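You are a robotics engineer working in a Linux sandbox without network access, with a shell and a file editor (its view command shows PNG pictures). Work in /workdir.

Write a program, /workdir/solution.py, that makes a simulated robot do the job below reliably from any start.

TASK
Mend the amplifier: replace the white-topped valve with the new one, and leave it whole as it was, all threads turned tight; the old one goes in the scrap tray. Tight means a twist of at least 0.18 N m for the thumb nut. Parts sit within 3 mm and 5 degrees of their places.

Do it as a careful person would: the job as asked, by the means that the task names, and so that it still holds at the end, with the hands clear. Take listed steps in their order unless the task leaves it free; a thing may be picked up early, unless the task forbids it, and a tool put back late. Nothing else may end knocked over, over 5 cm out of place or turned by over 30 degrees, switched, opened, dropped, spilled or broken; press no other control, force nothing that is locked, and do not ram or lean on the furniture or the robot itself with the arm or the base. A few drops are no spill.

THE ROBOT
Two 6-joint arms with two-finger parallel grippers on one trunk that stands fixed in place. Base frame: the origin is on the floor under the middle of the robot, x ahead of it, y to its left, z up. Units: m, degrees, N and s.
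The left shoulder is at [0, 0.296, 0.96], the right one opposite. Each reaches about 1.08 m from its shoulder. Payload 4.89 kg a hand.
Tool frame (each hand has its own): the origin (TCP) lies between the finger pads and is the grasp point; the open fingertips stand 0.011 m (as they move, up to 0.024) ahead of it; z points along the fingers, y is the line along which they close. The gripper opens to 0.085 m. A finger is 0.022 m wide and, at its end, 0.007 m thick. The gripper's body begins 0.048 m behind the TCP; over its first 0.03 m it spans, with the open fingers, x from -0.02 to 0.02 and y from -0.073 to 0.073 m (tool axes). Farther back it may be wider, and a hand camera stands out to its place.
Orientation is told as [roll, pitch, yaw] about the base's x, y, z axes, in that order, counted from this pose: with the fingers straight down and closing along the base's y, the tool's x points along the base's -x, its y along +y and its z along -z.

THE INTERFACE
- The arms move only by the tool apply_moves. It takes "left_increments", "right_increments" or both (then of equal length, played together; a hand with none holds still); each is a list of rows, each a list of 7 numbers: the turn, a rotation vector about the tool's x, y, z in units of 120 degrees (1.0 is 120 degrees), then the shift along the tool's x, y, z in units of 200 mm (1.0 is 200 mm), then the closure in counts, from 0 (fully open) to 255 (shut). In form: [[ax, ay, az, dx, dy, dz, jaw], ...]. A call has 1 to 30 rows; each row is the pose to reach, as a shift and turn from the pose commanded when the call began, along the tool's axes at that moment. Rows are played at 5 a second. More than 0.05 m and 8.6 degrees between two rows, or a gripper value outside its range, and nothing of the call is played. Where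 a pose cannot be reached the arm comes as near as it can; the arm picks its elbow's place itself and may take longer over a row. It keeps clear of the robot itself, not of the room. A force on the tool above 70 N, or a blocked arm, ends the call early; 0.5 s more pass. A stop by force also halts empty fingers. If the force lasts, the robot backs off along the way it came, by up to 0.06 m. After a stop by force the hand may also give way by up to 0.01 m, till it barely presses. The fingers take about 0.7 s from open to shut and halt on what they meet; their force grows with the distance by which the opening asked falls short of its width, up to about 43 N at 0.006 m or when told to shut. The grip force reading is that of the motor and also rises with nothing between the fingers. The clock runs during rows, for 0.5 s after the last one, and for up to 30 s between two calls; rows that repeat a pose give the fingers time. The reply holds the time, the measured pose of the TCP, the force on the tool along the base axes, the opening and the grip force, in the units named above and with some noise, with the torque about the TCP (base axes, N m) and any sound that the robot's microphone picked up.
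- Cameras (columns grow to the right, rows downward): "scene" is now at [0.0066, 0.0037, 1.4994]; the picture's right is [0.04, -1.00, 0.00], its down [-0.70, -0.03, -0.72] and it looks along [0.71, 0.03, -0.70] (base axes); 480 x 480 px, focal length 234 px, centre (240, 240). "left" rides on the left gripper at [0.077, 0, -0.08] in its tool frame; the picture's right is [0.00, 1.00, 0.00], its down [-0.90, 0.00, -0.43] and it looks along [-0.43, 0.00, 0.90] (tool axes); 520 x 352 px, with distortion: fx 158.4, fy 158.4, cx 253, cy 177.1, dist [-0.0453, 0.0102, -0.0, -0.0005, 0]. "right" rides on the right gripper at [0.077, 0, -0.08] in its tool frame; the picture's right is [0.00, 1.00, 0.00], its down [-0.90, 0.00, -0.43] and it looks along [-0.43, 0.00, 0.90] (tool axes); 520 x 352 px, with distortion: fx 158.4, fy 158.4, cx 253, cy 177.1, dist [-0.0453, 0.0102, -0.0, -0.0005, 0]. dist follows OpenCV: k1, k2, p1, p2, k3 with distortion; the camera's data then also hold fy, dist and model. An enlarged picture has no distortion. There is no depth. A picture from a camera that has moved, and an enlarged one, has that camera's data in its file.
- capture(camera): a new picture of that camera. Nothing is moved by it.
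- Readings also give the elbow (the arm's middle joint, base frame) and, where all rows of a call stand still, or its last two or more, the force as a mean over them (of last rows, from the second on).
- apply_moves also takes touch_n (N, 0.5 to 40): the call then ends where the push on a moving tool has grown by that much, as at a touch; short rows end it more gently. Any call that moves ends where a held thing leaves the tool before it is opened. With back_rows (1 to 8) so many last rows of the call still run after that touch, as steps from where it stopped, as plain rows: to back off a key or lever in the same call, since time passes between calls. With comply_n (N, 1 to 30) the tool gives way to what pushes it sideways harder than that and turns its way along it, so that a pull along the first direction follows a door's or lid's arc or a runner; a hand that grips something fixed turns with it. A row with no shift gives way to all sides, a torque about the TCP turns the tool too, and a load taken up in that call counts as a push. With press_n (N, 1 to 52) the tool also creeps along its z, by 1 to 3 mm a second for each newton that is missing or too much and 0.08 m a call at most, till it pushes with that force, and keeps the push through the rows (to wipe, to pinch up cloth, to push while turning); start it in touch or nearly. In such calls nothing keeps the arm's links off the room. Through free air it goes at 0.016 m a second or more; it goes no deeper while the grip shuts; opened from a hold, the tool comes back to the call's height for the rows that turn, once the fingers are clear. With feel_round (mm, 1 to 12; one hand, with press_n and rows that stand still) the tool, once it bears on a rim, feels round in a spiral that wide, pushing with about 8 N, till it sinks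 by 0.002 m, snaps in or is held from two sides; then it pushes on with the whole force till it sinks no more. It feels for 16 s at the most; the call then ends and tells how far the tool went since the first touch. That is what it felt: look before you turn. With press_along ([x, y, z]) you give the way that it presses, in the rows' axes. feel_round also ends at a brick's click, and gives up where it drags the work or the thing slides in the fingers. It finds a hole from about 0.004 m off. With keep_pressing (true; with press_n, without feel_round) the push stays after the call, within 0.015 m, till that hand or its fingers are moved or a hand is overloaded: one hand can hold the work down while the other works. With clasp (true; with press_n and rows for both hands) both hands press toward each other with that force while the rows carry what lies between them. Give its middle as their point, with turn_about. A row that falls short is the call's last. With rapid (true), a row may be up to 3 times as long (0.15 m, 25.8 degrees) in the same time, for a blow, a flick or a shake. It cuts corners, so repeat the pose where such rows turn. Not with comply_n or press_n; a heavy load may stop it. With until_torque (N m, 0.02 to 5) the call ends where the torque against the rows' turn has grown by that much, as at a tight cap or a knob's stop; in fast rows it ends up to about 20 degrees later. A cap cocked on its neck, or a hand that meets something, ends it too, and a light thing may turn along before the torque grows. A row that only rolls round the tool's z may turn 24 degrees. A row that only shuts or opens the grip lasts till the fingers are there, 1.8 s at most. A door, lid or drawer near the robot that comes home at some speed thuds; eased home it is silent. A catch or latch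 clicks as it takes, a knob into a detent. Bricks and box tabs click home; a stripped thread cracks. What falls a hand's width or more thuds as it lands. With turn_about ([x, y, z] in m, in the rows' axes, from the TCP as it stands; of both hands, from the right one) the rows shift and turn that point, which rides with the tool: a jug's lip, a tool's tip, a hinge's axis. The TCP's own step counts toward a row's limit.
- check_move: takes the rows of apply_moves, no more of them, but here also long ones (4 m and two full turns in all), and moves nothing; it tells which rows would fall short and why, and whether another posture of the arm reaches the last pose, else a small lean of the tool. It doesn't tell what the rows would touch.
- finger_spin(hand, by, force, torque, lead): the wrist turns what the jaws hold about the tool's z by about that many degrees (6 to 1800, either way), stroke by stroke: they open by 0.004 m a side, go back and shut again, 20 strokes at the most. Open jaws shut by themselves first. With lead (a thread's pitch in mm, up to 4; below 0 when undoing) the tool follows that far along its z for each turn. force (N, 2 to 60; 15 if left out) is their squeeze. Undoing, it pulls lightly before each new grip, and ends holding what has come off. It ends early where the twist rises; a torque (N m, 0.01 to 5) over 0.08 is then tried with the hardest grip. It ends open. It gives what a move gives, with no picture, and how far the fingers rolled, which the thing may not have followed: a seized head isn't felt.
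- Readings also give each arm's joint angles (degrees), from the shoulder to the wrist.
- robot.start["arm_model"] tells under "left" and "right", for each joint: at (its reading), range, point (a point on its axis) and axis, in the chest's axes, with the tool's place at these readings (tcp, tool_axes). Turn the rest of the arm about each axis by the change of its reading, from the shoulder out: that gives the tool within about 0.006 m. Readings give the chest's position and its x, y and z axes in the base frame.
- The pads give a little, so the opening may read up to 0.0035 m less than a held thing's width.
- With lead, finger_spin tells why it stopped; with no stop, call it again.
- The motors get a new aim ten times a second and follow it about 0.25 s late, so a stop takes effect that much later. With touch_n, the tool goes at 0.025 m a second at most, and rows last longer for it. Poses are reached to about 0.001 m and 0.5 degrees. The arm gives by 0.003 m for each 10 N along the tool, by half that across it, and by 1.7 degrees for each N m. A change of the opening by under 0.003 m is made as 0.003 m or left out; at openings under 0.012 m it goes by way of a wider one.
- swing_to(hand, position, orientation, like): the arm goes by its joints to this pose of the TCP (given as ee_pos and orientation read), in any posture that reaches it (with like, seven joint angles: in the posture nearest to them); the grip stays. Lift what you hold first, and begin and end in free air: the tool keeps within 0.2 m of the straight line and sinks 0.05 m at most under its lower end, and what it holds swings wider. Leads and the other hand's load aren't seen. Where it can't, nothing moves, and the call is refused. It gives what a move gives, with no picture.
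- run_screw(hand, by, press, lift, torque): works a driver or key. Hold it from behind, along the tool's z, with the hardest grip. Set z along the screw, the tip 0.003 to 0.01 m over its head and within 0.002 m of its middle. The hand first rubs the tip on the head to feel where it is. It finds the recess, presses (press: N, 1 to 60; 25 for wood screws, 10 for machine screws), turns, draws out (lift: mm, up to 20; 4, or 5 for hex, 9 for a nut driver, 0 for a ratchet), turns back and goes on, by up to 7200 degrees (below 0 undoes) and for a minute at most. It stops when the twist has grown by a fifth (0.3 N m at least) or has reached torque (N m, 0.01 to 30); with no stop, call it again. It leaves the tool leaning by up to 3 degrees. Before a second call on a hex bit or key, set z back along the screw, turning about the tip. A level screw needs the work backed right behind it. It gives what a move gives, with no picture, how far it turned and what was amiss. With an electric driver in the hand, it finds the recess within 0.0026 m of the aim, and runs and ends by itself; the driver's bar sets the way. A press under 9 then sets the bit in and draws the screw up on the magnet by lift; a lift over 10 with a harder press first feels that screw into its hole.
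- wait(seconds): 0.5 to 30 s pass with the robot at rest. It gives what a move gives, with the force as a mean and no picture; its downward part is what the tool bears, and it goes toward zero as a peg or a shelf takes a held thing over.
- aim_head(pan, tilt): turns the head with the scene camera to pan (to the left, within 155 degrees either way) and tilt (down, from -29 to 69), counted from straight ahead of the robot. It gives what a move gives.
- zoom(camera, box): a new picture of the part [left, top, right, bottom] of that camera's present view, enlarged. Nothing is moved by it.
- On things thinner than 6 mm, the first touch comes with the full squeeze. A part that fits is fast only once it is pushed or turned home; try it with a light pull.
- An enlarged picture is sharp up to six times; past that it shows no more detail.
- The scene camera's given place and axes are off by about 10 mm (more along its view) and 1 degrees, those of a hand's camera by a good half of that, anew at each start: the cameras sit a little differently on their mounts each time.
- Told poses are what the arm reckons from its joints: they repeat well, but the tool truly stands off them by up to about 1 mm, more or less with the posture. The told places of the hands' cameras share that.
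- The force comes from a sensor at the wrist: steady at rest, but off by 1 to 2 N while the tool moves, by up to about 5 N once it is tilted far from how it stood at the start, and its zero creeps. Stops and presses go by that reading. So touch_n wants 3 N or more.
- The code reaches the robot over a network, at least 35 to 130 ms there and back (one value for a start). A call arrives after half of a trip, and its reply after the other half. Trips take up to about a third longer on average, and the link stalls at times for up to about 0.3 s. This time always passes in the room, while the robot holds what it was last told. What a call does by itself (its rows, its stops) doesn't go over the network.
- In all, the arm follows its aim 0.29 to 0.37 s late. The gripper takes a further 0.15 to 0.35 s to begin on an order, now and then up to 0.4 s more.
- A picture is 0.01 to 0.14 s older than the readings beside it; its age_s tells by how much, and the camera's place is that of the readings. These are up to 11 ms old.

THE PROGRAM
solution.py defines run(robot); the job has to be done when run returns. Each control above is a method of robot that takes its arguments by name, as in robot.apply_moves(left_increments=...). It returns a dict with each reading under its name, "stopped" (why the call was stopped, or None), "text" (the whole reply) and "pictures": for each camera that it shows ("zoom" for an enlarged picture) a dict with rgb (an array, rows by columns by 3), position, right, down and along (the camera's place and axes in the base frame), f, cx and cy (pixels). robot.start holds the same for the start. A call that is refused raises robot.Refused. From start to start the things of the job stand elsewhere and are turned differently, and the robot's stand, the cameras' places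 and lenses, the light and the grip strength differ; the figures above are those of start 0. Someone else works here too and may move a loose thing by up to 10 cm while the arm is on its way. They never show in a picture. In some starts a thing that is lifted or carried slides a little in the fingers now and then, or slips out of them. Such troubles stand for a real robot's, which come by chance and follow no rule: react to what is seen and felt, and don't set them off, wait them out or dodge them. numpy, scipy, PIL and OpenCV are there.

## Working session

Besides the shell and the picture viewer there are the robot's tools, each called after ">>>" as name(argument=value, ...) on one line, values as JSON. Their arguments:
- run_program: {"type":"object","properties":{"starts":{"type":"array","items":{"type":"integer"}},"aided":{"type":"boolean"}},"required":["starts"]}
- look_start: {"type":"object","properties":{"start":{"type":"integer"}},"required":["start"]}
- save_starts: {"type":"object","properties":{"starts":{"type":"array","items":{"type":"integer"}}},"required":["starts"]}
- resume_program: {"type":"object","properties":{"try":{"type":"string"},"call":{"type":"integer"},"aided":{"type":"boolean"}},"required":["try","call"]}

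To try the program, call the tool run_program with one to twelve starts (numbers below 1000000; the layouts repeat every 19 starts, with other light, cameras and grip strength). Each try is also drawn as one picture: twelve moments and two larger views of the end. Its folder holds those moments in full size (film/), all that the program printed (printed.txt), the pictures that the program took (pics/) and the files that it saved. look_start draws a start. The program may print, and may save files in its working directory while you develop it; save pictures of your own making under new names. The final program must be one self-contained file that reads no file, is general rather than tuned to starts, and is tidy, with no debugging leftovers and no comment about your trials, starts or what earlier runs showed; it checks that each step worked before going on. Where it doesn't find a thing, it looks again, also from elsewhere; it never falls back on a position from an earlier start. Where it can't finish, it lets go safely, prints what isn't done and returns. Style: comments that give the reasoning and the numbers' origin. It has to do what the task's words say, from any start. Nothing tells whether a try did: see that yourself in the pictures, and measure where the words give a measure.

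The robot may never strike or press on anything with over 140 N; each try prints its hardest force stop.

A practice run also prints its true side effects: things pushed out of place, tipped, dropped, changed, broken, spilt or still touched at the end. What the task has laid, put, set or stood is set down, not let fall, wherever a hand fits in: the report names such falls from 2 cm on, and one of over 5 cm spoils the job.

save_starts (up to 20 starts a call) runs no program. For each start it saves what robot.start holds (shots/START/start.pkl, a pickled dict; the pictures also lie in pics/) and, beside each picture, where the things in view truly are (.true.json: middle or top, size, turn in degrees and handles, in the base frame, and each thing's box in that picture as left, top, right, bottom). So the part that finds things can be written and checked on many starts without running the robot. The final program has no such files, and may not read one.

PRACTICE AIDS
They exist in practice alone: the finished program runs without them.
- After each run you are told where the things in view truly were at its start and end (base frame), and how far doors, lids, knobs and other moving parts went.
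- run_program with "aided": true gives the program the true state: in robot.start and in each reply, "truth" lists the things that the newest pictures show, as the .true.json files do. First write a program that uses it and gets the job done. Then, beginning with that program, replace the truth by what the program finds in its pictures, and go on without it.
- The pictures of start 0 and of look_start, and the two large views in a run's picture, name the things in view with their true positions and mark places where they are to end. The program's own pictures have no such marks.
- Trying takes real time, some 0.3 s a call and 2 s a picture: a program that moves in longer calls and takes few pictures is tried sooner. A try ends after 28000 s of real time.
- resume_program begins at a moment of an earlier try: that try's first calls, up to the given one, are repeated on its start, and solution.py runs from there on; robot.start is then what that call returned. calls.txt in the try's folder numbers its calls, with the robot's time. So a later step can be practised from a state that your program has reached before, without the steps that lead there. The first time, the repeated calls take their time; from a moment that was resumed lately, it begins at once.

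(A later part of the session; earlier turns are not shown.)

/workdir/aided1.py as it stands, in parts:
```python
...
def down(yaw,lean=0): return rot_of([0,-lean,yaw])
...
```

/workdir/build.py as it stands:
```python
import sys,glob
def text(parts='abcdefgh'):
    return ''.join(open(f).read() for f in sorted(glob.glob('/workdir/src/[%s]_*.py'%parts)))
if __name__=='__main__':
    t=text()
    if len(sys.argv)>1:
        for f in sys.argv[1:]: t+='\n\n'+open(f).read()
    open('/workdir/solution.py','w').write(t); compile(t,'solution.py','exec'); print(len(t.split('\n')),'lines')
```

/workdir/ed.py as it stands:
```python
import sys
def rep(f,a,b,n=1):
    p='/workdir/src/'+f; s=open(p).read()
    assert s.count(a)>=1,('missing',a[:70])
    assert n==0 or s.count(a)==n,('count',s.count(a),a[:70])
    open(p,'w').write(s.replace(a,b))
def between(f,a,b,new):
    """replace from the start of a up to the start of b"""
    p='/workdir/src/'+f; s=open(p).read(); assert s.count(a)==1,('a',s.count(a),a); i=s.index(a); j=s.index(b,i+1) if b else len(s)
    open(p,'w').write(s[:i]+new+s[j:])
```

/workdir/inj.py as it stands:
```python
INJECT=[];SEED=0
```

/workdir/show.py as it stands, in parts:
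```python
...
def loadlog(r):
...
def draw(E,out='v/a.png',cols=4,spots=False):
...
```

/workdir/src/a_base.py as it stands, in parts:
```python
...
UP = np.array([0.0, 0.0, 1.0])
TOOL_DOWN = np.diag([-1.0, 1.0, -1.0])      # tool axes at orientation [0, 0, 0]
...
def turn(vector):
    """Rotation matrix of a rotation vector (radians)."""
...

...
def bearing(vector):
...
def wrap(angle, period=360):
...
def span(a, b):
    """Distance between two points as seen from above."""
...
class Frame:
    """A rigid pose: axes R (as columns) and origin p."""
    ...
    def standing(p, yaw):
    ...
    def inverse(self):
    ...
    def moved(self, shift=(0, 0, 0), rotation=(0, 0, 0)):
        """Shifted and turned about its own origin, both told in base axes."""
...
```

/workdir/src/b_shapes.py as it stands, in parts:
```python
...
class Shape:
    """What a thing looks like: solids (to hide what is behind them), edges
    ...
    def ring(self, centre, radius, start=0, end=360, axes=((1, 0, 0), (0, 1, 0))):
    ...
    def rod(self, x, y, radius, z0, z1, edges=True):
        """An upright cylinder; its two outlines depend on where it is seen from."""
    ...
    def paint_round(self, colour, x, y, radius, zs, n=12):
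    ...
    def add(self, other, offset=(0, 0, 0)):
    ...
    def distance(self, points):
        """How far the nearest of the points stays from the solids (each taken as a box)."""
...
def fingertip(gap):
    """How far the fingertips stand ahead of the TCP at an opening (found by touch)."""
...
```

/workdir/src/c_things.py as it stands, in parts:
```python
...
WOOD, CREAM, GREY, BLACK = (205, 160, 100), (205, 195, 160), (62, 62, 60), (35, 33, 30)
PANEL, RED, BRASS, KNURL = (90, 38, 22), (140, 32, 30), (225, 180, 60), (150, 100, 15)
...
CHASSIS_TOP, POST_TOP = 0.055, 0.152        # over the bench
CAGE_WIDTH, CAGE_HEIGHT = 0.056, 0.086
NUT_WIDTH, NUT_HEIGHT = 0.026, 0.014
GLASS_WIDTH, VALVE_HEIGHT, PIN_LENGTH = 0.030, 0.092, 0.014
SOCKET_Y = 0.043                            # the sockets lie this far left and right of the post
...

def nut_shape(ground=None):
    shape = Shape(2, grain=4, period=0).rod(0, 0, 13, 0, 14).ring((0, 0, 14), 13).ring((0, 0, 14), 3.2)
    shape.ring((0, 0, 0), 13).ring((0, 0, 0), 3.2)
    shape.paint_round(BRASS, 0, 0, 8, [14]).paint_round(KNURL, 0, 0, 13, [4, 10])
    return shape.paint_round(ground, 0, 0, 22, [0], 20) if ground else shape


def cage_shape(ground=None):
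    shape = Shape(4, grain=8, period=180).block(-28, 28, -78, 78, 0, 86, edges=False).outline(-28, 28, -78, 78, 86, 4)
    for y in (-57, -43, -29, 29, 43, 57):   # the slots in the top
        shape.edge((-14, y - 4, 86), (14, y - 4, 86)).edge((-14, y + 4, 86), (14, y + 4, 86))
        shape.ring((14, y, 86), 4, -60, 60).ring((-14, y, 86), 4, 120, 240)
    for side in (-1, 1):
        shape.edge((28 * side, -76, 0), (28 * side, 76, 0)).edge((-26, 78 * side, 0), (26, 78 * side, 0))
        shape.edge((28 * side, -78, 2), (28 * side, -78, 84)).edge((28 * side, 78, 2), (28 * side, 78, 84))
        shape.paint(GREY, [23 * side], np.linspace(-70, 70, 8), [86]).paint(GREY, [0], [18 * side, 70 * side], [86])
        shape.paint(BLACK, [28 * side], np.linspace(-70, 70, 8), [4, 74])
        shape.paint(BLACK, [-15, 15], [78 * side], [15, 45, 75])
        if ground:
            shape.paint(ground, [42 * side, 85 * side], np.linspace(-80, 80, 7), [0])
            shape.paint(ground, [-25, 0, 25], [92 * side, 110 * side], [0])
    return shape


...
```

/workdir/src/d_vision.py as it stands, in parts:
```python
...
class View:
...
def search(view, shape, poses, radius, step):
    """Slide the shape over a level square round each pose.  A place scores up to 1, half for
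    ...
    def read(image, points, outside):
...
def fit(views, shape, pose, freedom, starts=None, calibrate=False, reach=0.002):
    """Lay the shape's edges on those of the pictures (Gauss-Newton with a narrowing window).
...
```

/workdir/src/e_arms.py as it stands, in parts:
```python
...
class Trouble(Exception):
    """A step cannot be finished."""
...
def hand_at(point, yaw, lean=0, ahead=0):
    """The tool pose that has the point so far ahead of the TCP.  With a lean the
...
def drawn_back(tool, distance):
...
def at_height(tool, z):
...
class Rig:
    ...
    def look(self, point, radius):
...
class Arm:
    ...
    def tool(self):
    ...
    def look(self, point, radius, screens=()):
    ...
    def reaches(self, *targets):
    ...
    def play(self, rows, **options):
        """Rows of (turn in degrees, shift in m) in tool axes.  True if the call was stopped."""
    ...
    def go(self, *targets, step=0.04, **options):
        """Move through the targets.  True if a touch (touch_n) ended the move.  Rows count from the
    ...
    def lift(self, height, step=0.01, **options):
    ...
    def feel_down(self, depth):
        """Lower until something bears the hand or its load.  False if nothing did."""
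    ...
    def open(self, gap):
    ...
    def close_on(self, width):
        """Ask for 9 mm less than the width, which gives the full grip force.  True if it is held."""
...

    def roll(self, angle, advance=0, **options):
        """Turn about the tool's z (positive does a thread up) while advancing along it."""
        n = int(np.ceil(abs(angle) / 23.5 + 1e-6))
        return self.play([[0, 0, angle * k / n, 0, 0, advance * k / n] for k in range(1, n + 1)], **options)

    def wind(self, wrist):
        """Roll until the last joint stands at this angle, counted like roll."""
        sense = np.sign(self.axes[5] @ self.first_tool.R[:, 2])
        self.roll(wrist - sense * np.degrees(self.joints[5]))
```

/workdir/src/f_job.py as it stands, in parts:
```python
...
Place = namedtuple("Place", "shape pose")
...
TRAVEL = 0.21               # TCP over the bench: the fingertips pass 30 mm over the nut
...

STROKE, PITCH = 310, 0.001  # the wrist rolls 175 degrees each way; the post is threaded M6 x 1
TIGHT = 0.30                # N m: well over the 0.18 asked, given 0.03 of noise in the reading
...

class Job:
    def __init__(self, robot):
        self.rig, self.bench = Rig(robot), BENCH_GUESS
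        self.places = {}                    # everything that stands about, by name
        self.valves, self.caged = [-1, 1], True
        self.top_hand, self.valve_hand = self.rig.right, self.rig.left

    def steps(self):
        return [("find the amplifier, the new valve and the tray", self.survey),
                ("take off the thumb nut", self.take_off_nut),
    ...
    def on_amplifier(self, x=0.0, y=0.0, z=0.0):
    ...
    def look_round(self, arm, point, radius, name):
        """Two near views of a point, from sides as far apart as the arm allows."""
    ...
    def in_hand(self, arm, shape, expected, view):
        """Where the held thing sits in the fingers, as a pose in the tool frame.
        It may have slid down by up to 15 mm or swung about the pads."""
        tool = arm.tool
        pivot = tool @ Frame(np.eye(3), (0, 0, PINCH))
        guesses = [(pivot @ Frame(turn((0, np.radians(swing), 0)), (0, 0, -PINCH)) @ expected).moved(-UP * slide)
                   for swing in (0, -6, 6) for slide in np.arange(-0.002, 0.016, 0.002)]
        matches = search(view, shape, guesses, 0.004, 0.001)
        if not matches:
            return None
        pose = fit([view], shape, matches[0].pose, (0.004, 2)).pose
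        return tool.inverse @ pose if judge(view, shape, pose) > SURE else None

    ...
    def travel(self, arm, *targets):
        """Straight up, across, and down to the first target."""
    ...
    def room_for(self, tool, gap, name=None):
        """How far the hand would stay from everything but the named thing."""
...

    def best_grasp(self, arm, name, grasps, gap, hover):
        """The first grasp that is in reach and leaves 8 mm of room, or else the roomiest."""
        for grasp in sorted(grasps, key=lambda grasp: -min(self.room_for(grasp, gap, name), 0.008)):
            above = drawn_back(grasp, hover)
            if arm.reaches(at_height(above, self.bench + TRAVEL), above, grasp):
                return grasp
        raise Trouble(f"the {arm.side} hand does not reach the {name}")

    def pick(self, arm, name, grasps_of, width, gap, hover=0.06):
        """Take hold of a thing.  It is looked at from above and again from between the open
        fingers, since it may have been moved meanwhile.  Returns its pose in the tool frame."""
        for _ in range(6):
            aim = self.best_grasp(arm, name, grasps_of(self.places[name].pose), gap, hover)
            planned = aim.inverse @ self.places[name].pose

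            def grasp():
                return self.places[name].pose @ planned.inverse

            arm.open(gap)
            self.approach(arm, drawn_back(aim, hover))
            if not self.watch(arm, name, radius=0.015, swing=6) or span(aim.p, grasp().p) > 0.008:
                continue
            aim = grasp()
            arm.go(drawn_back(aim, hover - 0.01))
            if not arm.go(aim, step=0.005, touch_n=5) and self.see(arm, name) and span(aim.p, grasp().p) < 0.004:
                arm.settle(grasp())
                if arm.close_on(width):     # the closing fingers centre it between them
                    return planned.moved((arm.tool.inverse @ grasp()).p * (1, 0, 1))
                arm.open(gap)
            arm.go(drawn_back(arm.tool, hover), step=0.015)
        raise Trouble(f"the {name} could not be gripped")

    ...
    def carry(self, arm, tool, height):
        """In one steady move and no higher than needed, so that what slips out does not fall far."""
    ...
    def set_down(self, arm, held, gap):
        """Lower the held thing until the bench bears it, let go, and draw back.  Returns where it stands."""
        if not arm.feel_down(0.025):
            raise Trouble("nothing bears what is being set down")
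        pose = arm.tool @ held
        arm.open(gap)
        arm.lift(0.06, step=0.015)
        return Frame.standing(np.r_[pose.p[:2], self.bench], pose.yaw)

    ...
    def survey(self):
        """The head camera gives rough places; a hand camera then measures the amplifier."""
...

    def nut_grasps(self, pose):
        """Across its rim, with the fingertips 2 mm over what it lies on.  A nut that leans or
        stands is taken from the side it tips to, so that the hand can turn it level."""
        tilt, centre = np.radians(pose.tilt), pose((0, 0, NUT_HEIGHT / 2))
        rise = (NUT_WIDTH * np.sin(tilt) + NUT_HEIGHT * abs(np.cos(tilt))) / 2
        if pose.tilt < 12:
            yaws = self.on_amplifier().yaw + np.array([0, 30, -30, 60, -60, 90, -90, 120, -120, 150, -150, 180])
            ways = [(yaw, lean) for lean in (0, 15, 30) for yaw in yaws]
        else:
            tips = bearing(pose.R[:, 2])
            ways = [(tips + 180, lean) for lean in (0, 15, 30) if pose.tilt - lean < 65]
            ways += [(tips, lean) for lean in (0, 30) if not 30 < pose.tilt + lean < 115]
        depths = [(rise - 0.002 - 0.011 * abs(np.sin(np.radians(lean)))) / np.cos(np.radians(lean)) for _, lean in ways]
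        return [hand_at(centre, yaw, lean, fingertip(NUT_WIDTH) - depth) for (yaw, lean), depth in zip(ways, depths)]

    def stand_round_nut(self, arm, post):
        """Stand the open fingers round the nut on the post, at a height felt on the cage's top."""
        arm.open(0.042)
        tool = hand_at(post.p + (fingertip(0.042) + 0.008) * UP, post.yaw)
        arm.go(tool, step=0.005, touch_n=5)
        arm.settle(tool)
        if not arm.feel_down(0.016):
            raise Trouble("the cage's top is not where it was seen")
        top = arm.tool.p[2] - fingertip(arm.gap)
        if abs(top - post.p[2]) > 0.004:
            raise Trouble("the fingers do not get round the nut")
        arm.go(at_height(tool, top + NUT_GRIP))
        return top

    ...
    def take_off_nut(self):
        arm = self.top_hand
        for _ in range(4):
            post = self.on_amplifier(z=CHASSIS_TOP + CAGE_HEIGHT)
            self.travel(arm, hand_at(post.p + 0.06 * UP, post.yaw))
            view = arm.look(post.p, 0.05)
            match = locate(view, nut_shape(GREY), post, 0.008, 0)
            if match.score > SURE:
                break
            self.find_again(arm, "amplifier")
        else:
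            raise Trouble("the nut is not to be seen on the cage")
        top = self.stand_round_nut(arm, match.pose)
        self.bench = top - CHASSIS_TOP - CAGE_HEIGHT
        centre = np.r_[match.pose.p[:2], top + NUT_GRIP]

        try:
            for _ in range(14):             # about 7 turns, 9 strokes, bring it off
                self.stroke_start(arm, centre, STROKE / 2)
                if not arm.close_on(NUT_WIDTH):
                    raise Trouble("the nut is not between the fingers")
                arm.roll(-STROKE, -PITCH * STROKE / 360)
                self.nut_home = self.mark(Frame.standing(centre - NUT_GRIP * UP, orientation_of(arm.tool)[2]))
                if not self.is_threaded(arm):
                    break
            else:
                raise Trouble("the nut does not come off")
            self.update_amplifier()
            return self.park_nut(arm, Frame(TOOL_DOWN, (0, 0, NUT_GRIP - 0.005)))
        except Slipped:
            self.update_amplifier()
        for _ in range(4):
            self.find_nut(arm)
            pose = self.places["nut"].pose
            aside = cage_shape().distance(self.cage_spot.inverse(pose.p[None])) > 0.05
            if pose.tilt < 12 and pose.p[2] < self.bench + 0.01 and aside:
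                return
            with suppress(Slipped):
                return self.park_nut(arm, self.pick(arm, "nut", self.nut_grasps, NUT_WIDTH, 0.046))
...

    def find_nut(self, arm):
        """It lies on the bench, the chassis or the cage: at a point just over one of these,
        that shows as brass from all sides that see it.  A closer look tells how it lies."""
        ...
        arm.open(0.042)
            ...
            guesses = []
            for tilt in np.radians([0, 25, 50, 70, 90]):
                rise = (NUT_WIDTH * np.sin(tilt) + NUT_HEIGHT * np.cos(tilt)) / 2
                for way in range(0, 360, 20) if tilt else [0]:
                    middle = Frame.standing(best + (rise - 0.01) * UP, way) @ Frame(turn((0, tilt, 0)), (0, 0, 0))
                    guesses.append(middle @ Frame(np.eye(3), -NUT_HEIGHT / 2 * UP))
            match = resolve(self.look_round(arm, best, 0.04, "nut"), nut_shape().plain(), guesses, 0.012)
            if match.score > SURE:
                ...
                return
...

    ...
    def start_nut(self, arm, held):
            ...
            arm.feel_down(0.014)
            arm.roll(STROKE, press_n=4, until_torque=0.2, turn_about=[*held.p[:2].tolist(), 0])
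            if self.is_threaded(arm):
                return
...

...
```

View /workdir/v/a.png

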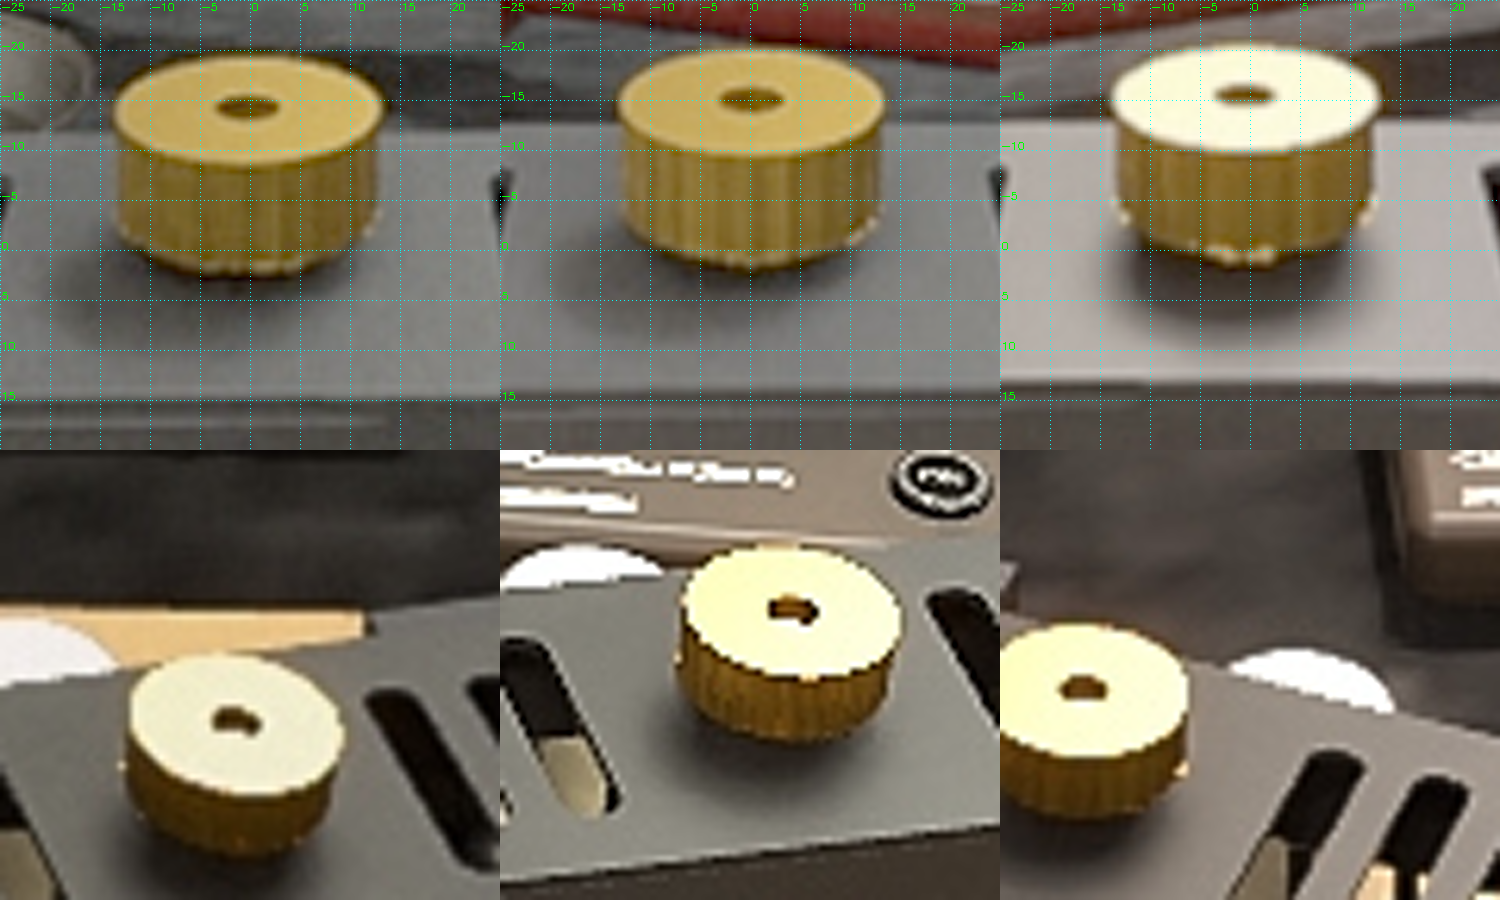

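```bash
cd /workdir && cat > p1.py <<'E'
from ed import *
between('c_things.py','def nut_shape','def cage_shape','''def nut_shape(ground=None):
    """A knurled disc on a narrower collar."""
    shape = Shape(2, grain=4, period=0).rod(0, 0, 13, 3, 14).rod(0, 0, 7, 0, 3, edges=False)
    for z, radius in ((14, 13), (14, 3.2), (3, 13), (3, 7), (0, 7), (0, 3.2)):
        shape.ring((0, 0, z), radius)
    shape.paint_round(BRASS, 0, 0, 8, [14]).paint_round(KNURL, 0, 0, 13, [6, 11])
    return shape.paint_round(ground, 0, 0, 22, [0], 20) if ground else shape


''')
between('e_arms.py','    def roll(','    def wind(','''    def roll(self, angle, advance=0, step=23.5, **options):
        """Turn about the tool's z (positive does a thread up) while advancing along it."""
        n = int(np.ceil(abs(angle) / step + 1e-6))
        return self.play([[0, 0, angle * k / n, 0, 0, advance * k / n] for k in range(1, n + 1)], **options)

''')
rep('f_job.py','''            arm.roll(STROKE, press_n=4, until_torque=0.2, turn_about=[*held.p[:2].tolist(), 0])
''','''            for _ in range(2):              # about the nut's own axis, which allows only short rows
                arm.roll(STROKE / 2, step=8, press_n=4, until_torque=0.2, turn_about=[*held.p[:2].tolist(), 0])
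''')
rep('f_job.py','''        matches = search(view, shape, guesses, 0.004, 0.001)
        if not matches:
            return None
        pose = fit([view], shape, matches[0].pose, (0.004, 2)).pose
''','''        matches = search(view, shape, guesses, 0.003, 0.001)
        if not matches:
            return None
        # One view tells little about distance, so of two like matches the nearer to the expected wins.
        best = max(matches, key=lambda match: match.score - 15 * np.linalg.norm(match.pose.p - tool(expected.p)))
        pose = fit([view], shape, best.pose, (0.003, 2)).pose
''')
E
python3 p1.py && cat > exa.py <<'E'
def _ex(self):
    arm=self.top_hand
    self.survey(); self.take_off_nut()
    spot=self.nut_spot.p; yaw=bearing(spot-arm.pivots[0])
    c=spot+0.0085*UP
    self.look_round(arm,c,0.04,'nut')
    for k,(h1,h2) in enumerate(((0.0085,0.013),(0.013,0.0055),(0.0055,0.013),(0.013,0.0085))):
        arm.open(0.046)
        depth=min((h1-0.001-0.0055)/0.866,0.005)
        g=hand_at(np.r_[c[:2],self.bench+max(h1,0.0085)],yaw,30,fingertip(NUT_WIDTH)-max(depth,0.002))
        self.travel(arm,drawn_back(g,0.05)); arm.look(c,0.04); arm.go(g,step=0.005,touch_n=5); arm.look(c,0.04)
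        print('grip',arm.close_on(NUT_WIDTH),arm.gap)
        held=arm.tool.inverse(np.r_[c[:2],self.bench+h1])
        r=hand_at(c,yaw,-60); r=Frame(r.R,np.r_[c[:2],self.bench+0.025]-r.R@held)
        arm.go(arm.tool.moved(0.03*UP),r.moved(0.02*UP),r,step=0.01)
        arm.look(arm.tool(held),0.04)
        arm.feel_down(0.03); print('nut z',(arm.tool(held)[2]-self.bench)*1000)
        arm.open(0.04); arm.go(drawn_back(arm.tool,0.04),step=0.01)
        self.look_round(arm,c,0.04,'nut')
        t=_T['thumb nut']; print(k,t,c); c=np.array(t['centre'])
Job.steps=lambda self:[('ex',lambda:_ex(self))]
E
python3 build.py inj.py dev.py exa.py
```

```text
1565 lines
```

>>> run_program(starts=[2], aided=true)

```text
start 2: the program ran to its end; ended at 161 s after 80 calls; force stops 0; side effects: va nut is still touched; picture: runs/020_start2/film.png
truly, at the start (base frame, m): guitar amplifier middle [0.637, -0.14, 0.926], turned -78.0 degrees; valve cage middle [0.617, -0.145, 0.948], turned -78.0 degrees; brown output valve middle [0.626, -0.187, 0.934], turned -78.0 degrees; new valve middle [0.78, 0.091, 0.904], turned -94.0 degrees; thumb nut middle [0.617, -0.145, 0.998], turned -78.0 degrees; white-topped valve middle [0.608, -0.103, 0.937], turned -78.0 degrees; scrap top [0.677, 0.293, 0.854], turned -120.0 degrees
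truly, at the end (base frame, m): guitar amplifier middle [0.637, -0.14, 0.926], turned -78.0 degrees; valve cage middle [0.617, -0.145, 0.948], turned -78.0 degrees; brown output valve middle [0.626, -0.187, 0.934], turned -78.0 degrees; new valve middle [0.78, 0.091, 0.904], turned -94.0 degrees; thumb nut middle [0.747, -0.362, 0.857], turned 171.0 degrees; white-topped valve middle [0.608, -0.103, 0.937], turned -78.0 degrees; scrap top [0.677, 0.293, 0.854], turned -120.0 degrees; guitar pick middle [0.889, -0.306, 0.857], turned -30.0 degrees; guitar tuner middle [0.9, -0.18, 0.865], turned -90.0 degrees; electric guitar middle [1.026, -0.329, 0.883], turned -90.0 degrees; offcut dish middle [0.905, 0.02, 0.871], turned -90.0 degrees
truly, parts that move: tuner power key slides from 0 (shut) to 2 (open) mm: -0 at the start, -0 to -0 on the way, -0 at the end
grip True 0.0251
Stopped, because the right arm does not reach [ 0.76 -0.36  0.89]. Not done: ex.
time 161.0
```

```bash
cd /workdir && python3 - <<'E'
s=open('exa.py').read()
s=s.replace("yaw=bearing(spot-arm.pivots[0])\n","""yaw=bearing(spot-arm.pivots[0])
    ok=[]
    for y in yaw+np.arange(-180,180,30):
        a,b=hand_at(spot+0.03*UP,y,30),hand_at(spot+0.03*UP,y,-60)
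        if arm.reaches(at_height(a,1.06),a,b): ok.append((min(self.room_for(a,.046,'nut'),self.room_for(b,.046,'nut')),y))
    print(np.round(ok,3).tolist()); yaw=max(ok)[1]
""")
open('exa.py','w').write(s)
E
python3 build.py inj.py dev.py exa.py
```

```text
1570 lines
```

>>> run_program(starts=[2], aided=true)

```text
start 2: the program ran to its end; ended at 150 s after 74 calls; force stops 0; side effects: none; picture: runs/021_start2/film.png
truly, at the start (base frame, m): guitar amplifier middle [0.637, -0.14, 0.926], turned -78.0 degrees; valve cage middle [0.617, -0.145, 0.948], turned -78.0 degrees; brown output valve middle [0.626, -0.187, 0.934], turned -78.0 degrees; new valve middle [0.78, 0.091, 0.904], turned -94.0 degrees; thumb nut middle [0.617, -0.145, 0.998], turned -78.0 degrees; white-topped valve middle [0.608, -0.103, 0.937], turned -78.0 degrees; scrap top [0.677, 0.293, 0.854], turned -120.0 degrees
truly, at the end (base frame, m): guitar amplifier middle [0.637, -0.14, 0.926], turned -78.0 degrees; valve cage middle [0.617, -0.145, 0.948], turned -78.0 degrees; brown output valve middle [0.626, -0.187, 0.934], turned -78.0 degrees; new valve middle [0.78, 0.091, 0.904], turned -94.0 degrees; thumb nut middle [0.746, -0.363, 0.857], turned 137.0 degrees; white-topped valve middle [0.608, -0.103, 0.937], turned -78.0 degrees; scrap top [0.677, 0.293, 0.854], turned -120.0 degrees; guitar pick middle [0.859, -0.275, 0.857], turned -70.0 degrees; guitar pick middle [0.889, -0.306, 0.857], turned -30.0 degrees; tuner power key middle [0.886, -0.215, 0.875], slid to -0.0 (shut 0.0, open 0.002); guitar tuner middle [0.9, -0.18, 0.865], turned -90.0 degrees; electric guitar middle [1.026, -0.329, 0.883], turned -90.0 degrees
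truly, parts that move: tuner power key slides from 0 (shut) to 2 (open) mm: -0 at the start, -0 to -0 on the way, -0 at the end
[[0.05, -145.214], [0.038, -115.214], [0.0, -85.214], [0.0, -55.214], [0.033, 64.786], [0.0, 94.786], [0.007, 124.786], [0.021, 154.786]]
Stopped, because the right arm does not reach [ 0.78 -0.34  0.92]. Not done: ex.
time 149.5
```

```bash
cd /workdir && cat > p1.py <<'E'
from ed import *
rep('c_things.py','NUT_WIDTH, NUT_HEIGHT = 0.026, 0.014\n','NUT_WIDTH, KNURL_HEIGHT = 0.026, 0.011\nKNURL_MIDDLE = np.array([0, 0, 0.0085])     # over the foot of the nut\'s collar\n')
between('f_job.py','    def nut_grasps','    def stand_round_nut','''    def nut_grasps(self, pose):
        """Across its rim, with the fingertips 2 mm over what it lies on.  A nut that is not
        upright is best taken with a lean, from the side where the hand can turn it upright."""
        if pose.tilt < 12:
            ways = [(self.on_amplifier().yaw + yaw, lean) for lean in (0, 15, 30) for yaw in ALL_ROUND]
        elif pose.tilt > 168:
            ways = [(yaw, lean) for lean in (30, 0) for yaw in SIDEWAYS]
        else:
            tips, leans = bearing(pose.R[:, 2]), (0, 15, 30) if pose.tilt < 60 else (30, 15, 0)
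            ways = [(tips + 180, lean) for lean in leans] + [(tips, 0), (tips, 30)]
        tilt = np.radians(pose.tilt)
        rise = max((NUT_WIDTH * np.sin(tilt) + KNURL_HEIGHT * abs(np.cos(tilt))) / 2, KNURL_MIDDLE[2] * np.cos(tilt))
        grasps = []
        for yaw, lean in ways:              # a leaning finger's corner, 11 mm off its middle, is lowest
            depth = (rise - 0.002 - 0.011 * np.sin(np.radians(lean))) / np.cos(np.radians(lean))
            grasps.append(hand_at(pose(KNURL_MIDDLE), yaw, lean, fingertip(NUT_WIDTH) - depth))
        return grasps

''')
between('f_job.py','''        for _ in range(4):
            self.find_nut(arm)
            pose = self.places["nut"].pose''','    def find_nut','''        for _ in range(4):
            self.find_nut(arm)
            pose = self.places["nut"].pose
            aside = cage_shape().distance(self.cage_spot.inverse(pose.p[None])) > 0.06
            if pose.tilt < 12 and pose.p[2] < self.bench + 0.01 and aside:
                return
            with suppress(Slipped):
                return self.park_nut(arm, self.pick(arm, "nut", self.nut_grasps, NUT_WIDTH, 0.046))
        raise Trouble("the nut keeps slipping out")

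    def park_nut(self, arm, held):
        """Lay the held nut on its spot, collar down.  Near the bench the hand can lean only from
        -60 to 30 degrees, so a nut that is upside down is first stood on its rim."""
        upright = np.degrees(np.arctan2(-held.R[0, 2], -held.R[2, 2]))      # the lean that would set it upright
        leans = [lean for lean in wrap(upright + np.array([90, -90, 180])) if -67 < lean < 37]
        flat = -85 < upright < 55 or not leans                              # from 25 degrees it drops flat by itself
        lean, knurl = np.clip(upright if flat else leans[0], -60, 30), held(KNURL_MIDDLE)
        yaws = self.on_amplifier().yaw + ALL_ROUND if abs(lean) < 10 else SIDEWAYS
        tools = [hand_at(self.nut_spot.p + 0.024 * UP, yaw, lean) for yaw in yaws]
        tools = [tool.moved(-tool.R @ knurl) for tool in tools]
        if not flat:                        # it has to be taken up again from the right side
            tools = [tool for tool in tools if self.can_grasp(arm, "nut", self.nut_grasps(tool @ held)[0], 0.046)] or tools
        tool = self.best_grasp(arm, "nut", tools, 0.042, 0.06)
        self.carry(arm, tool, POST_TOP + 0.008 + fingertip(NUT_WIDTH) if span(arm.tool.p, tool.p) > 0.05 else 0.07)
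        self.places["nut"] = Place(nut_shape(WOOD), self.set_down(arm, held, 0.042))
        if abs(upright) > 10:
            self.find_nut(arm)

''')
rep('f_job.py','''            for tilt in np.radians([0, 25, 50, 70, 90]):
                rise = (NUT_WIDTH * np.sin(tilt) + NUT_HEIGHT * np.cos(tilt)) / 2
                for way in range(0, 360, 20) if tilt else [0]:
                    middle = Frame.standing(best + (rise - 0.01) * UP, way) @ Frame(turn((0, tilt, 0)), (0, 0, 0))
                    guesses.append(middle @ Frame(np.eye(3), -NUT_HEIGHT / 2 * UP))
''','''            for tilt in (0, 25, 50, 70, 90, 110, 130, 155, 180):
                for way in range(0, 360, 20) if tilt % 180 else [0]:
                    middle = Frame.standing(best + (knurl_rise(tilt) - 0.01) * UP, way) @ Frame(turn((0, np.radians(tilt), 0)), (0, 0, 0))
                    guesses.append(middle @ Frame(np.eye(3), -KNURL_MIDDLE))
''')
rep('f_job.py','''        tilt = np.radians(pose.tilt)
        rise = max((NUT_WIDTH * np.sin(tilt) + KNURL_HEIGHT * abs(np.cos(tilt))) / 2, KNURL_MIDDLE[2] * np.cos(tilt))
        grasps = []''','''        rise, grasps = knurl_rise(pose.tilt), []''')
rep('f_job.py','''class Job:
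''','''def knurl_rise(tilt):
    """How high the middle of the nut's knurl lies over a table, at a tilt in degrees."""
    sine, cosine = np.sin(np.radians(tilt)), np.cos(np.radians(tilt))
    return max((NUT_WIDTH * sine + KNURL_HEIGHT * abs(cosine)) / 2, KNURL_MIDDLE[2] * cosine + 0.007 * sine)


class Job:
''')
rep('f_job.py','''STROKE, PITCH''','''ALL_ROUND = np.array([0, 30, -30, 60, -60, 90, -90, 120, -120, 150, -150, 180])
SIDEWAYS = np.array([90, -90, 70, -70, 110, -110, 45, -45, 135, -135, 20, -20, 160, -160])    # along the bench first

STROKE, PITCH''')
between('f_job.py','    def best_grasp','    def pick','''    def can_grasp(self, arm, name, grasp, gap, hover=0.06, room=0.008):
        above = drawn_back(grasp, hover)
        return self.room_for(grasp, gap, name) >= room and arm.reaches(at_height(above, self.bench + TRAVEL), above, grasp)

    def best_grasp(self, arm, name, grasps, gap, hover):
        """The first grasp that is in reach and leaves 8 mm of room, or else the roomiest."""
        for grasp in sorted(grasps, key=lambda grasp: -min(self.room_for(grasp, gap, name), 0.008)):
            if self.can_grasp(arm, name, grasp, gap, hover, room=0):
                return grasp
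        raise Trouble(f"the {arm.side} hand does not reach the {name}")

''')
rep('f_job.py','''        arm.lift(0.06, step=0.015)
        return Frame.standing(np.r_[pose.p[:2], self.bench], pose.yaw)''','''        arm.go(drawn_back(arm.tool, 0.06), step=0.015)
        return Frame.standing(np.r_[pose.p[:2], self.bench], pose.yaw)''')
E
python3 p1.py && cat > exa.py <<'E'
def _ex(self):
    arm=self.top_hand
    self.survey(); self.take_off_nut()
    for k in range(4):
        pose=self.places['nut'].pose
        print(k,'seen',np.round(pose(KNURL_MIDDLE)*1000),round(pose.tilt),round(bearing(pose.R[:,2])),_T['thumb nut']['centre'],_T['thumb nut']['tilt'])
        def g(pose): return self.nut_grasps(pose@Frame(TOOL_DOWN,2*KNURL_MIDDLE) if k<2 else pose)
        held=self.pick(arm,'nut',g,NUT_WIDTH,0.046)
        self.park_nut(arm,held@Frame(TOOL_DOWN,2*KNURL_MIDDLE) if k<2 else held)
    pose=self.places['nut'].pose
    print(k,'seen',np.round(pose(KNURL_MIDDLE)*1000),round(pose.tilt),round(bearing(pose.R[:,2])),_T['thumb nut']['centre'],_T['thumb nut']['tilt'])
Job.steps=lambda self:[('ex',lambda:_ex(self))]
E
python3 build.py inj.py dev.py exa.py
```

```text
1585 linesTraceback (most recent call last):
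  File "/workdir/p1.py", line 75, in <module>
    rep('f_job.py','''STROKE, PITCH''','''ALL_ROUND = np.array([0, 30, -30, 60, -60, 90, -90, 120, -120, 150, -150, 180])
    ~~~^^^^^^^^^^^^^^^^^^^^^^^^^^^^^^^^^^^^^^^^^^^^^^^^^^^^^^^^^^^^^^^^^^^^^^^^^^^^^^^^^^^^^^^^^^^^^^^^^^^^^^^^^^^^^^^^^^
    SIDEWAYS = np.array([90, -90, 70, -70, 110, -110, 45, -45, 135, -135, 20, -20, 160, -160])    # along the bench first
    ^^^^^^^^^^^^^^^^^^^^^^^^^^^^^^^^^^^^^^^^^^^^^^^^^^^^^^^^^^^^^^^^^^^^^^^^^^^^^^^^^^^^^^^^^^^^^^^^^^^^^^^^^^^^^^^^^^^^^
    
    
    STROKE, PITCH''')
    ^^^^^^^^^^^^^^^^^
  File "/workdir/ed.py", line 5, in rep
    assert n==0 or s.count(a)==n,('count',s.count(a),a[:70])
           ^^^^^^^^^^^^^^^^^^^^^
AssertionError: ('count', 2, 'STROKE, PITCH')
```

>>> run_program(starts=[2], aided=true)

```text
start 2: the program ran to its end; ended at 34 s after 20 calls; force stops 0; side effects: none; picture: runs/022_start2/film.png
truly, at the start (base frame, m): guitar amplifier middle [0.637, -0.14, 0.926], turned -78.0 degrees; valve cage middle [0.617, -0.145, 0.948], turned -78.0 degrees; brown output valve middle [0.626, -0.187, 0.934], turned -78.0 degrees; new valve middle [0.78, 0.091, 0.904], turned -94.0 degrees; thumb nut middle [0.617, -0.145, 0.998], turned -78.0 degrees; white-topped valve middle [0.608, -0.103, 0.937], turned -78.0 degrees; scrap top [0.677, 0.293, 0.854], turned -120.0 degrees
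truly, at the end (base frame, m): guitar amplifier middle [0.637, -0.14, 0.926], turned -78.0 degrees; valve cage middle [0.617, -0.145, 0.948], turned -78.0 degrees; brown output valve middle [0.626, -0.187, 0.934], turned -78.0 degrees; new valve middle [0.78, 0.091, 0.904], turned -94.0 degrees; thumb nut middle [0.617, -0.145, 0.998], turned -78.0 degrees; white-topped valve middle [0.608, -0.103, 0.937], turned -78.0 degrees; scrap top [0.677, 0.293, 0.854], turned -120.0 degrees; tuner power key middle [0.886, -0.215, 0.875], slid to -0.0 (shut 0.0, open 0.002); guitar tuner middle [0.9, -0.18, 0.865], turned -90.0 degrees; valve holder middle [0.78, 0.091, 0.861], turned -94.0 degrees
truly, parts that move: tuner power key slides from 0 (shut) to 2 (open) mm: -0 at the start, -0 to -0 on the way, -0 at the end
CRASH NameError("name 'ALL_ROUND' is not defined") ['_ex:1561', 'survey:1038', 'choose_spots:1134', 'best:1122', 'nut_grasps:1142']
time 33.8
```

```bash
cd /workdir && cat > ed.py <<'E'
import sys,atexit
_F={}; _bad=[]
def _get(f):
    if f not in _F: _F[f]=open('/workdir/src/'+f).read()
    return _F[f]
def rep(f,a,b,n=1):
    s=_get(f)
    if s.count(a)==0 or (n and s.count(a)!=n): _bad.append(('count',s.count(a),a[:70])); return
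    _F[f]=s.replace(a,b)
def between(f,a,b,new):
    s=_get(f)
    if s.count(a)!=1 or (b and b not in s[s.index(a)+1:]): _bad.append(('between',s.count(a),a[:70])); return
    i=s.index(a); j=s.index(b,i+1) if b else len(s); _F[f]=s[:i]+new+s[j:]
def _end():
    import os
    if _bad: print('NOT APPLIED',_bad,flush=True); os._exit(1)
    for f,s in _F.items(): open('/workdir/src/'+f,'w').write(s)
atexit.register(_end)
E
cat >> build.py <<'E'
    import symtable,builtins,re
    top=symtable.symtable(t,'s','exec'); known={s.get_name() for s in top.get_symbols() if s.is_assigned() or s.is_imported() or s.is_namespace()}|set(dir(builtins)); used=set()
    def walk(tb):
        for s in tb.get_symbols():
            if s.is_referenced() and (s.is_global() or tb is top):
                used.add(s.get_name())
                if s.get_name() not in known: print('UNDEFINED',s.get_name(),'in',tb.get_name())
        for c in tb.get_children(): walk(c)
    walk(top)
    base=text(); defs=set(re.findall(r'def (\w+)',base))
    for m in set(re.findall(r'(?:self|arm|view|rig)\.(\w+)\(',base))-defs: print('no method',m)
    if len(sys.argv)==1:
        print('unused',[k for k in known-used-set(dir(builtins)) if k!='run'],[d for d in defs if len(re.findall(r'\b'+d+r'\b',base))<2 and not d.startswith('__') and d!='run'])
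E
python3 - <<'E'
s=open('/workdir/p1.py').read()
i=s.index("rep('f_job.py','''STROKE, PITCH'''")
s="from ed import *\n"+s[i:].replace("'''STROKE, PITCH'''","'''STROKE, PITCH = '''").replace("\nSTROKE, PITCH''')","\nSTROKE, PITCH = ''')")
open('/workdir/p1.py','w').write(s)
E
python3 p1.py && python3 build.py inj.py dev.py exa.py
```

```text
1591 lines
```

>>> run_program(starts=[2], aided=true)

```text
start 2: the program ran to its end; ended at 150 s after 74 calls; force stops 0; side effects: none; picture: runs/023_start2/film.png
truly, at the start (base frame, m): guitar amplifier middle [0.637, -0.14, 0.926], turned -78.0 degrees; valve cage middle [0.617, -0.145, 0.948], turned -78.0 degrees; brown output valve middle [0.626, -0.187, 0.934], turned -78.0 degrees; new valve middle [0.78, 0.091, 0.904], turned -94.0 degrees; thumb nut middle [0.617, -0.145, 0.998], turned -78.0 degrees; white-topped valve middle [0.608, -0.103, 0.937], turned -78.0 degrees; scrap top [0.677, 0.293, 0.854], turned -120.0 degrees
truly, at the end (base frame, m): guitar amplifier middle [0.637, -0.14, 0.926], turned -78.0 degrees; valve cage middle [0.617, -0.145, 0.948], turned -78.0 degrees; brown output valve middle [0.626, -0.187, 0.934], turned -78.0 degrees; new valve middle [0.78, 0.091, 0.904], turned -94.0 degrees; thumb nut middle [0.746, -0.362, 0.857], turned 171.0 degrees; white-topped valve middle [0.608, -0.103, 0.937], turned -78.0 degrees; scrap top [0.677, 0.293, 0.854], turned -120.0 degrees; guitar pick middle [0.859, -0.275, 0.857], turned -70.0 degrees; guitar pick middle [0.889, -0.306, 0.857], turned -30.0 degrees; tuner power key middle [0.886, -0.215, 0.875], slid to -0.0 (shut 0.0, open 0.002); guitar tuner middle [0.9, -0.18, 0.865], turned -90.0 degrees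; electric guitar middle [1.026, -0.329, 0.883], turned -90.0 degrees
truly, parts that move: tuner power key slides from 0 (shut) to 2 (open) mm: -0 at the start, -0 to -0 on the way, -0 at the end
[[0.05, -145.214], [0.038, -115.214], [0.0, -85.214], [0.0, -55.214], [0.033, 64.786], [0.0, 94.786], [0.007, 124.786], [0.021, 154.786]]
Stopped, because the right arm does not reach [ 0.78 -0.34  0.92]. Not done: ex.
time 150.3
```

```bash
cd /workdir && cat > exa.py <<'E'
def _ex(self):
    arm=self.top_hand
    self.survey(); self.take_off_nut()
    for k in range(4):
        pose=self.places['nut'].pose
        print(k,'seen',np.round(pose(KNURL_MIDDLE)*1000),round(pose.tilt),round(bearing(pose.R[:,2])),_T['thumb nut']['centre'],_T['thumb nut']['tilt'])
        def g(pose): return self.nut_grasps(pose@Frame(TOOL_DOWN,2*KNURL_MIDDLE) if k<2 else pose)
        held=self.pick(arm,'nut',g,NUT_WIDTH,0.046)
        self.park_nut(arm,held@Frame(TOOL_DOWN,2*KNURL_MIDDLE) if k<2 else held)
    pose=self.places['nut'].pose
    print(k,'seen',np.round(pose(KNURL_MIDDLE)*1000),round(pose.tilt),round(bearing(pose.R[:,2])),_T['thumb nut']['centre'],_T['thumb nut']['tilt'])
Job.steps=lambda self:[('ex',lambda:_ex(self))]
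E
python3 build.py inj.py dev.py exa.py
```

```text
1577 lines
```

>>> run_program(starts=[2], aided=true)

```text
start 2: the program ran to its end; ended at 180 s after 89 calls; force stops 0; side effects: none; picture: runs/024_start2/film.png
truly, at the start (base frame, m): guitar amplifier middle [0.637, -0.14, 0.926], turned -78.0 degrees; valve cage middle [0.617, -0.145, 0.948], turned -78.0 degrees; brown output valve middle [0.626, -0.187, 0.934], turned -78.0 degrees; new valve middle [0.78, 0.091, 0.904], turned -94.0 degrees; thumb nut middle [0.617, -0.145, 0.998], turned -78.0 degrees; white-topped valve middle [0.608, -0.103, 0.937], turned -78.0 degrees; scrap top [0.677, 0.293, 0.854], turned -120.0 degrees
truly, at the end (base frame, m): guitar amplifier middle [0.637, -0.14, 0.926], turned -78.0 degrees; valve cage middle [0.617, -0.145, 0.948], turned -78.0 degrees; brown output valve middle [0.626, -0.187, 0.934], turned -78.0 degrees; new valve middle [0.78, 0.091, 0.904], turned -94.0 degrees; thumb nut middle [0.742, -0.359, 0.862], turned -20.0 degrees; white-topped valve middle [0.608, -0.103, 0.937], turned -78.0 degrees; scrap top [0.677, 0.293, 0.854], turned -120.0 degrees; electric guitar middle [1.026, -0.329, 0.883], turned -90.0 degrees; guitar pick middle [0.889, -0.306, 0.857], turned -30.0 degrees; guitar pick middle [0.859, -0.275, 0.857], turned -70.0 degrees; tuner power key middle [0.886, -0.215, 0.875], slid to -0.0 (shut 0.0, open 0.002); wired control plate middle [1.196, -0.647, 0.941], turned -84.0 degrees
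truly, parts that move: tuner power key slides from 0 (shut) to 2 (open) mm: -0 at the start, -0 to -0 on the way, -0 at the end; low e string tuning key turns from -3600 (shut) to 1080 (open) degrees: 0 at the start, 0 to 0 on the way, 0 at the end
0 seen [ 745. -364.  858.] 0 0 [0.745, -0.364, 0.857] 0
Stopped, because the nut has gone out of reach. Not done: ex.
time 179.8
```

```bash
cd /workdir && python3 show.py 024_start2 all 85 400 | cut -c1-190; cat > t1.py <<'E'
exec(open('show.py').read().split("if __name__")[0])
A=loadlog('024_start2'); E=[e for e in A if e['kind']=='pic' and 'find_nut' in e['tag']]
draw(E,cols=3); print(E[-1]['truth']['thumb nut'])
E
python3 t1.py
```

```text
85 137.4 park_nut/set_down r n1 [744.9 -363.7 873.7] [-0.1 0.1 12.2] F[0.5 0.3 0.2] Tz-0.01 g42.2/0   
86 139.0 park_nut/set_down r n4 [744.7 -363.4 933.5] [-0.1 0.1 12.2] F[0.5 0.1 -1.1] Tz-0.05 g42.2/0   
87 140.6 pick r n1 [744.7 -363.4 933.6] [-0.1 0.1 12.2] F[0.2 0.1 -0.6] Tz-0.04 g46.5/0   
88 145.8 approach/travel r n22 [745.0 -407.1 932.7] [0.1 -30.0 90.0] F[-0.2 0.9 1.0] Tz-0.02 g46.5/0   
90 145.8 pick/watch/see LOC r r0.015 s=0.87 d[-0.6 2.1 -0.0] 0.0 tilt0.0 thumb nu err[-0.7 2.3 -0.9] 145.2 tt0
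91 146.9 pick r n1 [744.2 -400.5 925.1] [0.0 -29.9 90.0] F[-0.1 0.4 0.7] Tz-0.04 g46.5/0   
92 149.9 pick r n11 [743.9 -374.8 880.4] [0.0 -29.9 90.0] F[-0.6 1.0 0.8] Tz-0.05 g46.5/0 {'touch_n': 5}  
94 149.9 pick/see LOC r r0.008 s=0.85 d[0.1 0.5 0.4] 0.0 tilt0.0 thumb nu err[-0.7 2.8 -0.5] 145.2 tt0
95 151.0 pick r n1 [744.9 -374.9 881.3] [0.0 -29.9 90.0] F[-0.2 0.5 0.6] Tz-0.04 g46.5/0   
96 153.2 pick r n1 [744.8 -374.9 881.1] [0.1 -29.9 90.0] F[-0.5 0.5 0.5] Tz-0.06 g26.1/27   
97 160.3 carry r n30 [739.2 -381.9 919.3] [0.1 35.7 -56.1] F[-0.9 0.8 -0.8] Tz-0.06 g26.1/27   
98 163.7 carry r n13 [738.2 -384.1 888.1] [-0.4 60.1 -110.3] F[-0.5 1.0 0.8] Tz-0.13 g26.1/27   
99 166.2 set_down r n13 [738.0 -383.8 874.3] [-0.5 60.2 -110.4] F[-0.1 1.1 1.7] Tz-0.11 g26.1/27 {'touch_n': 3.5} STOP 
100 167.5 set_down r n1 [738.0 -383.8 874.3] [-0.5 60.2 -110.4] F[-0.5 1.1 1.0] Tz-0.12 g41.6/0   
101 169.1 set_down r n4 [720.3 -432.9 904.1] [-0.5 60.2 -110.4] F[-0.6 1.5 0.4] Tz-0.16 g41.9/0   
102 175.3 find_nut/overlook/travel r n27 [690.1 -438.7 1098.8] [-0.1 -0.2 12.4] F[0.2 -0.1 -0.2] Tz-0.02 g41.9/0   
104 177.2 find_nut/overlook/travel r n5 [756.8 -271.3 1099.1] [-0.1 -0.1 12.1] F[0.2 -0.3 0.1] Tz-0.02 g41.9/0   
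106 179.8 find_nut/overlook/travel r n8 [821.0 -565.6 1099.1] [0.0 -0.1 12.1] F[0.2 0.0 0.1] Tz-0.01 g41.6/0   
{'name': 'thumb nut', 'centre': [0.742, -0.359, 0.862], 'size': [0.026, 0.026, 0.014], 'yaw': -20.0, 'tilt': 90, 'foot_top_z': [0.845, 0.879]}
```

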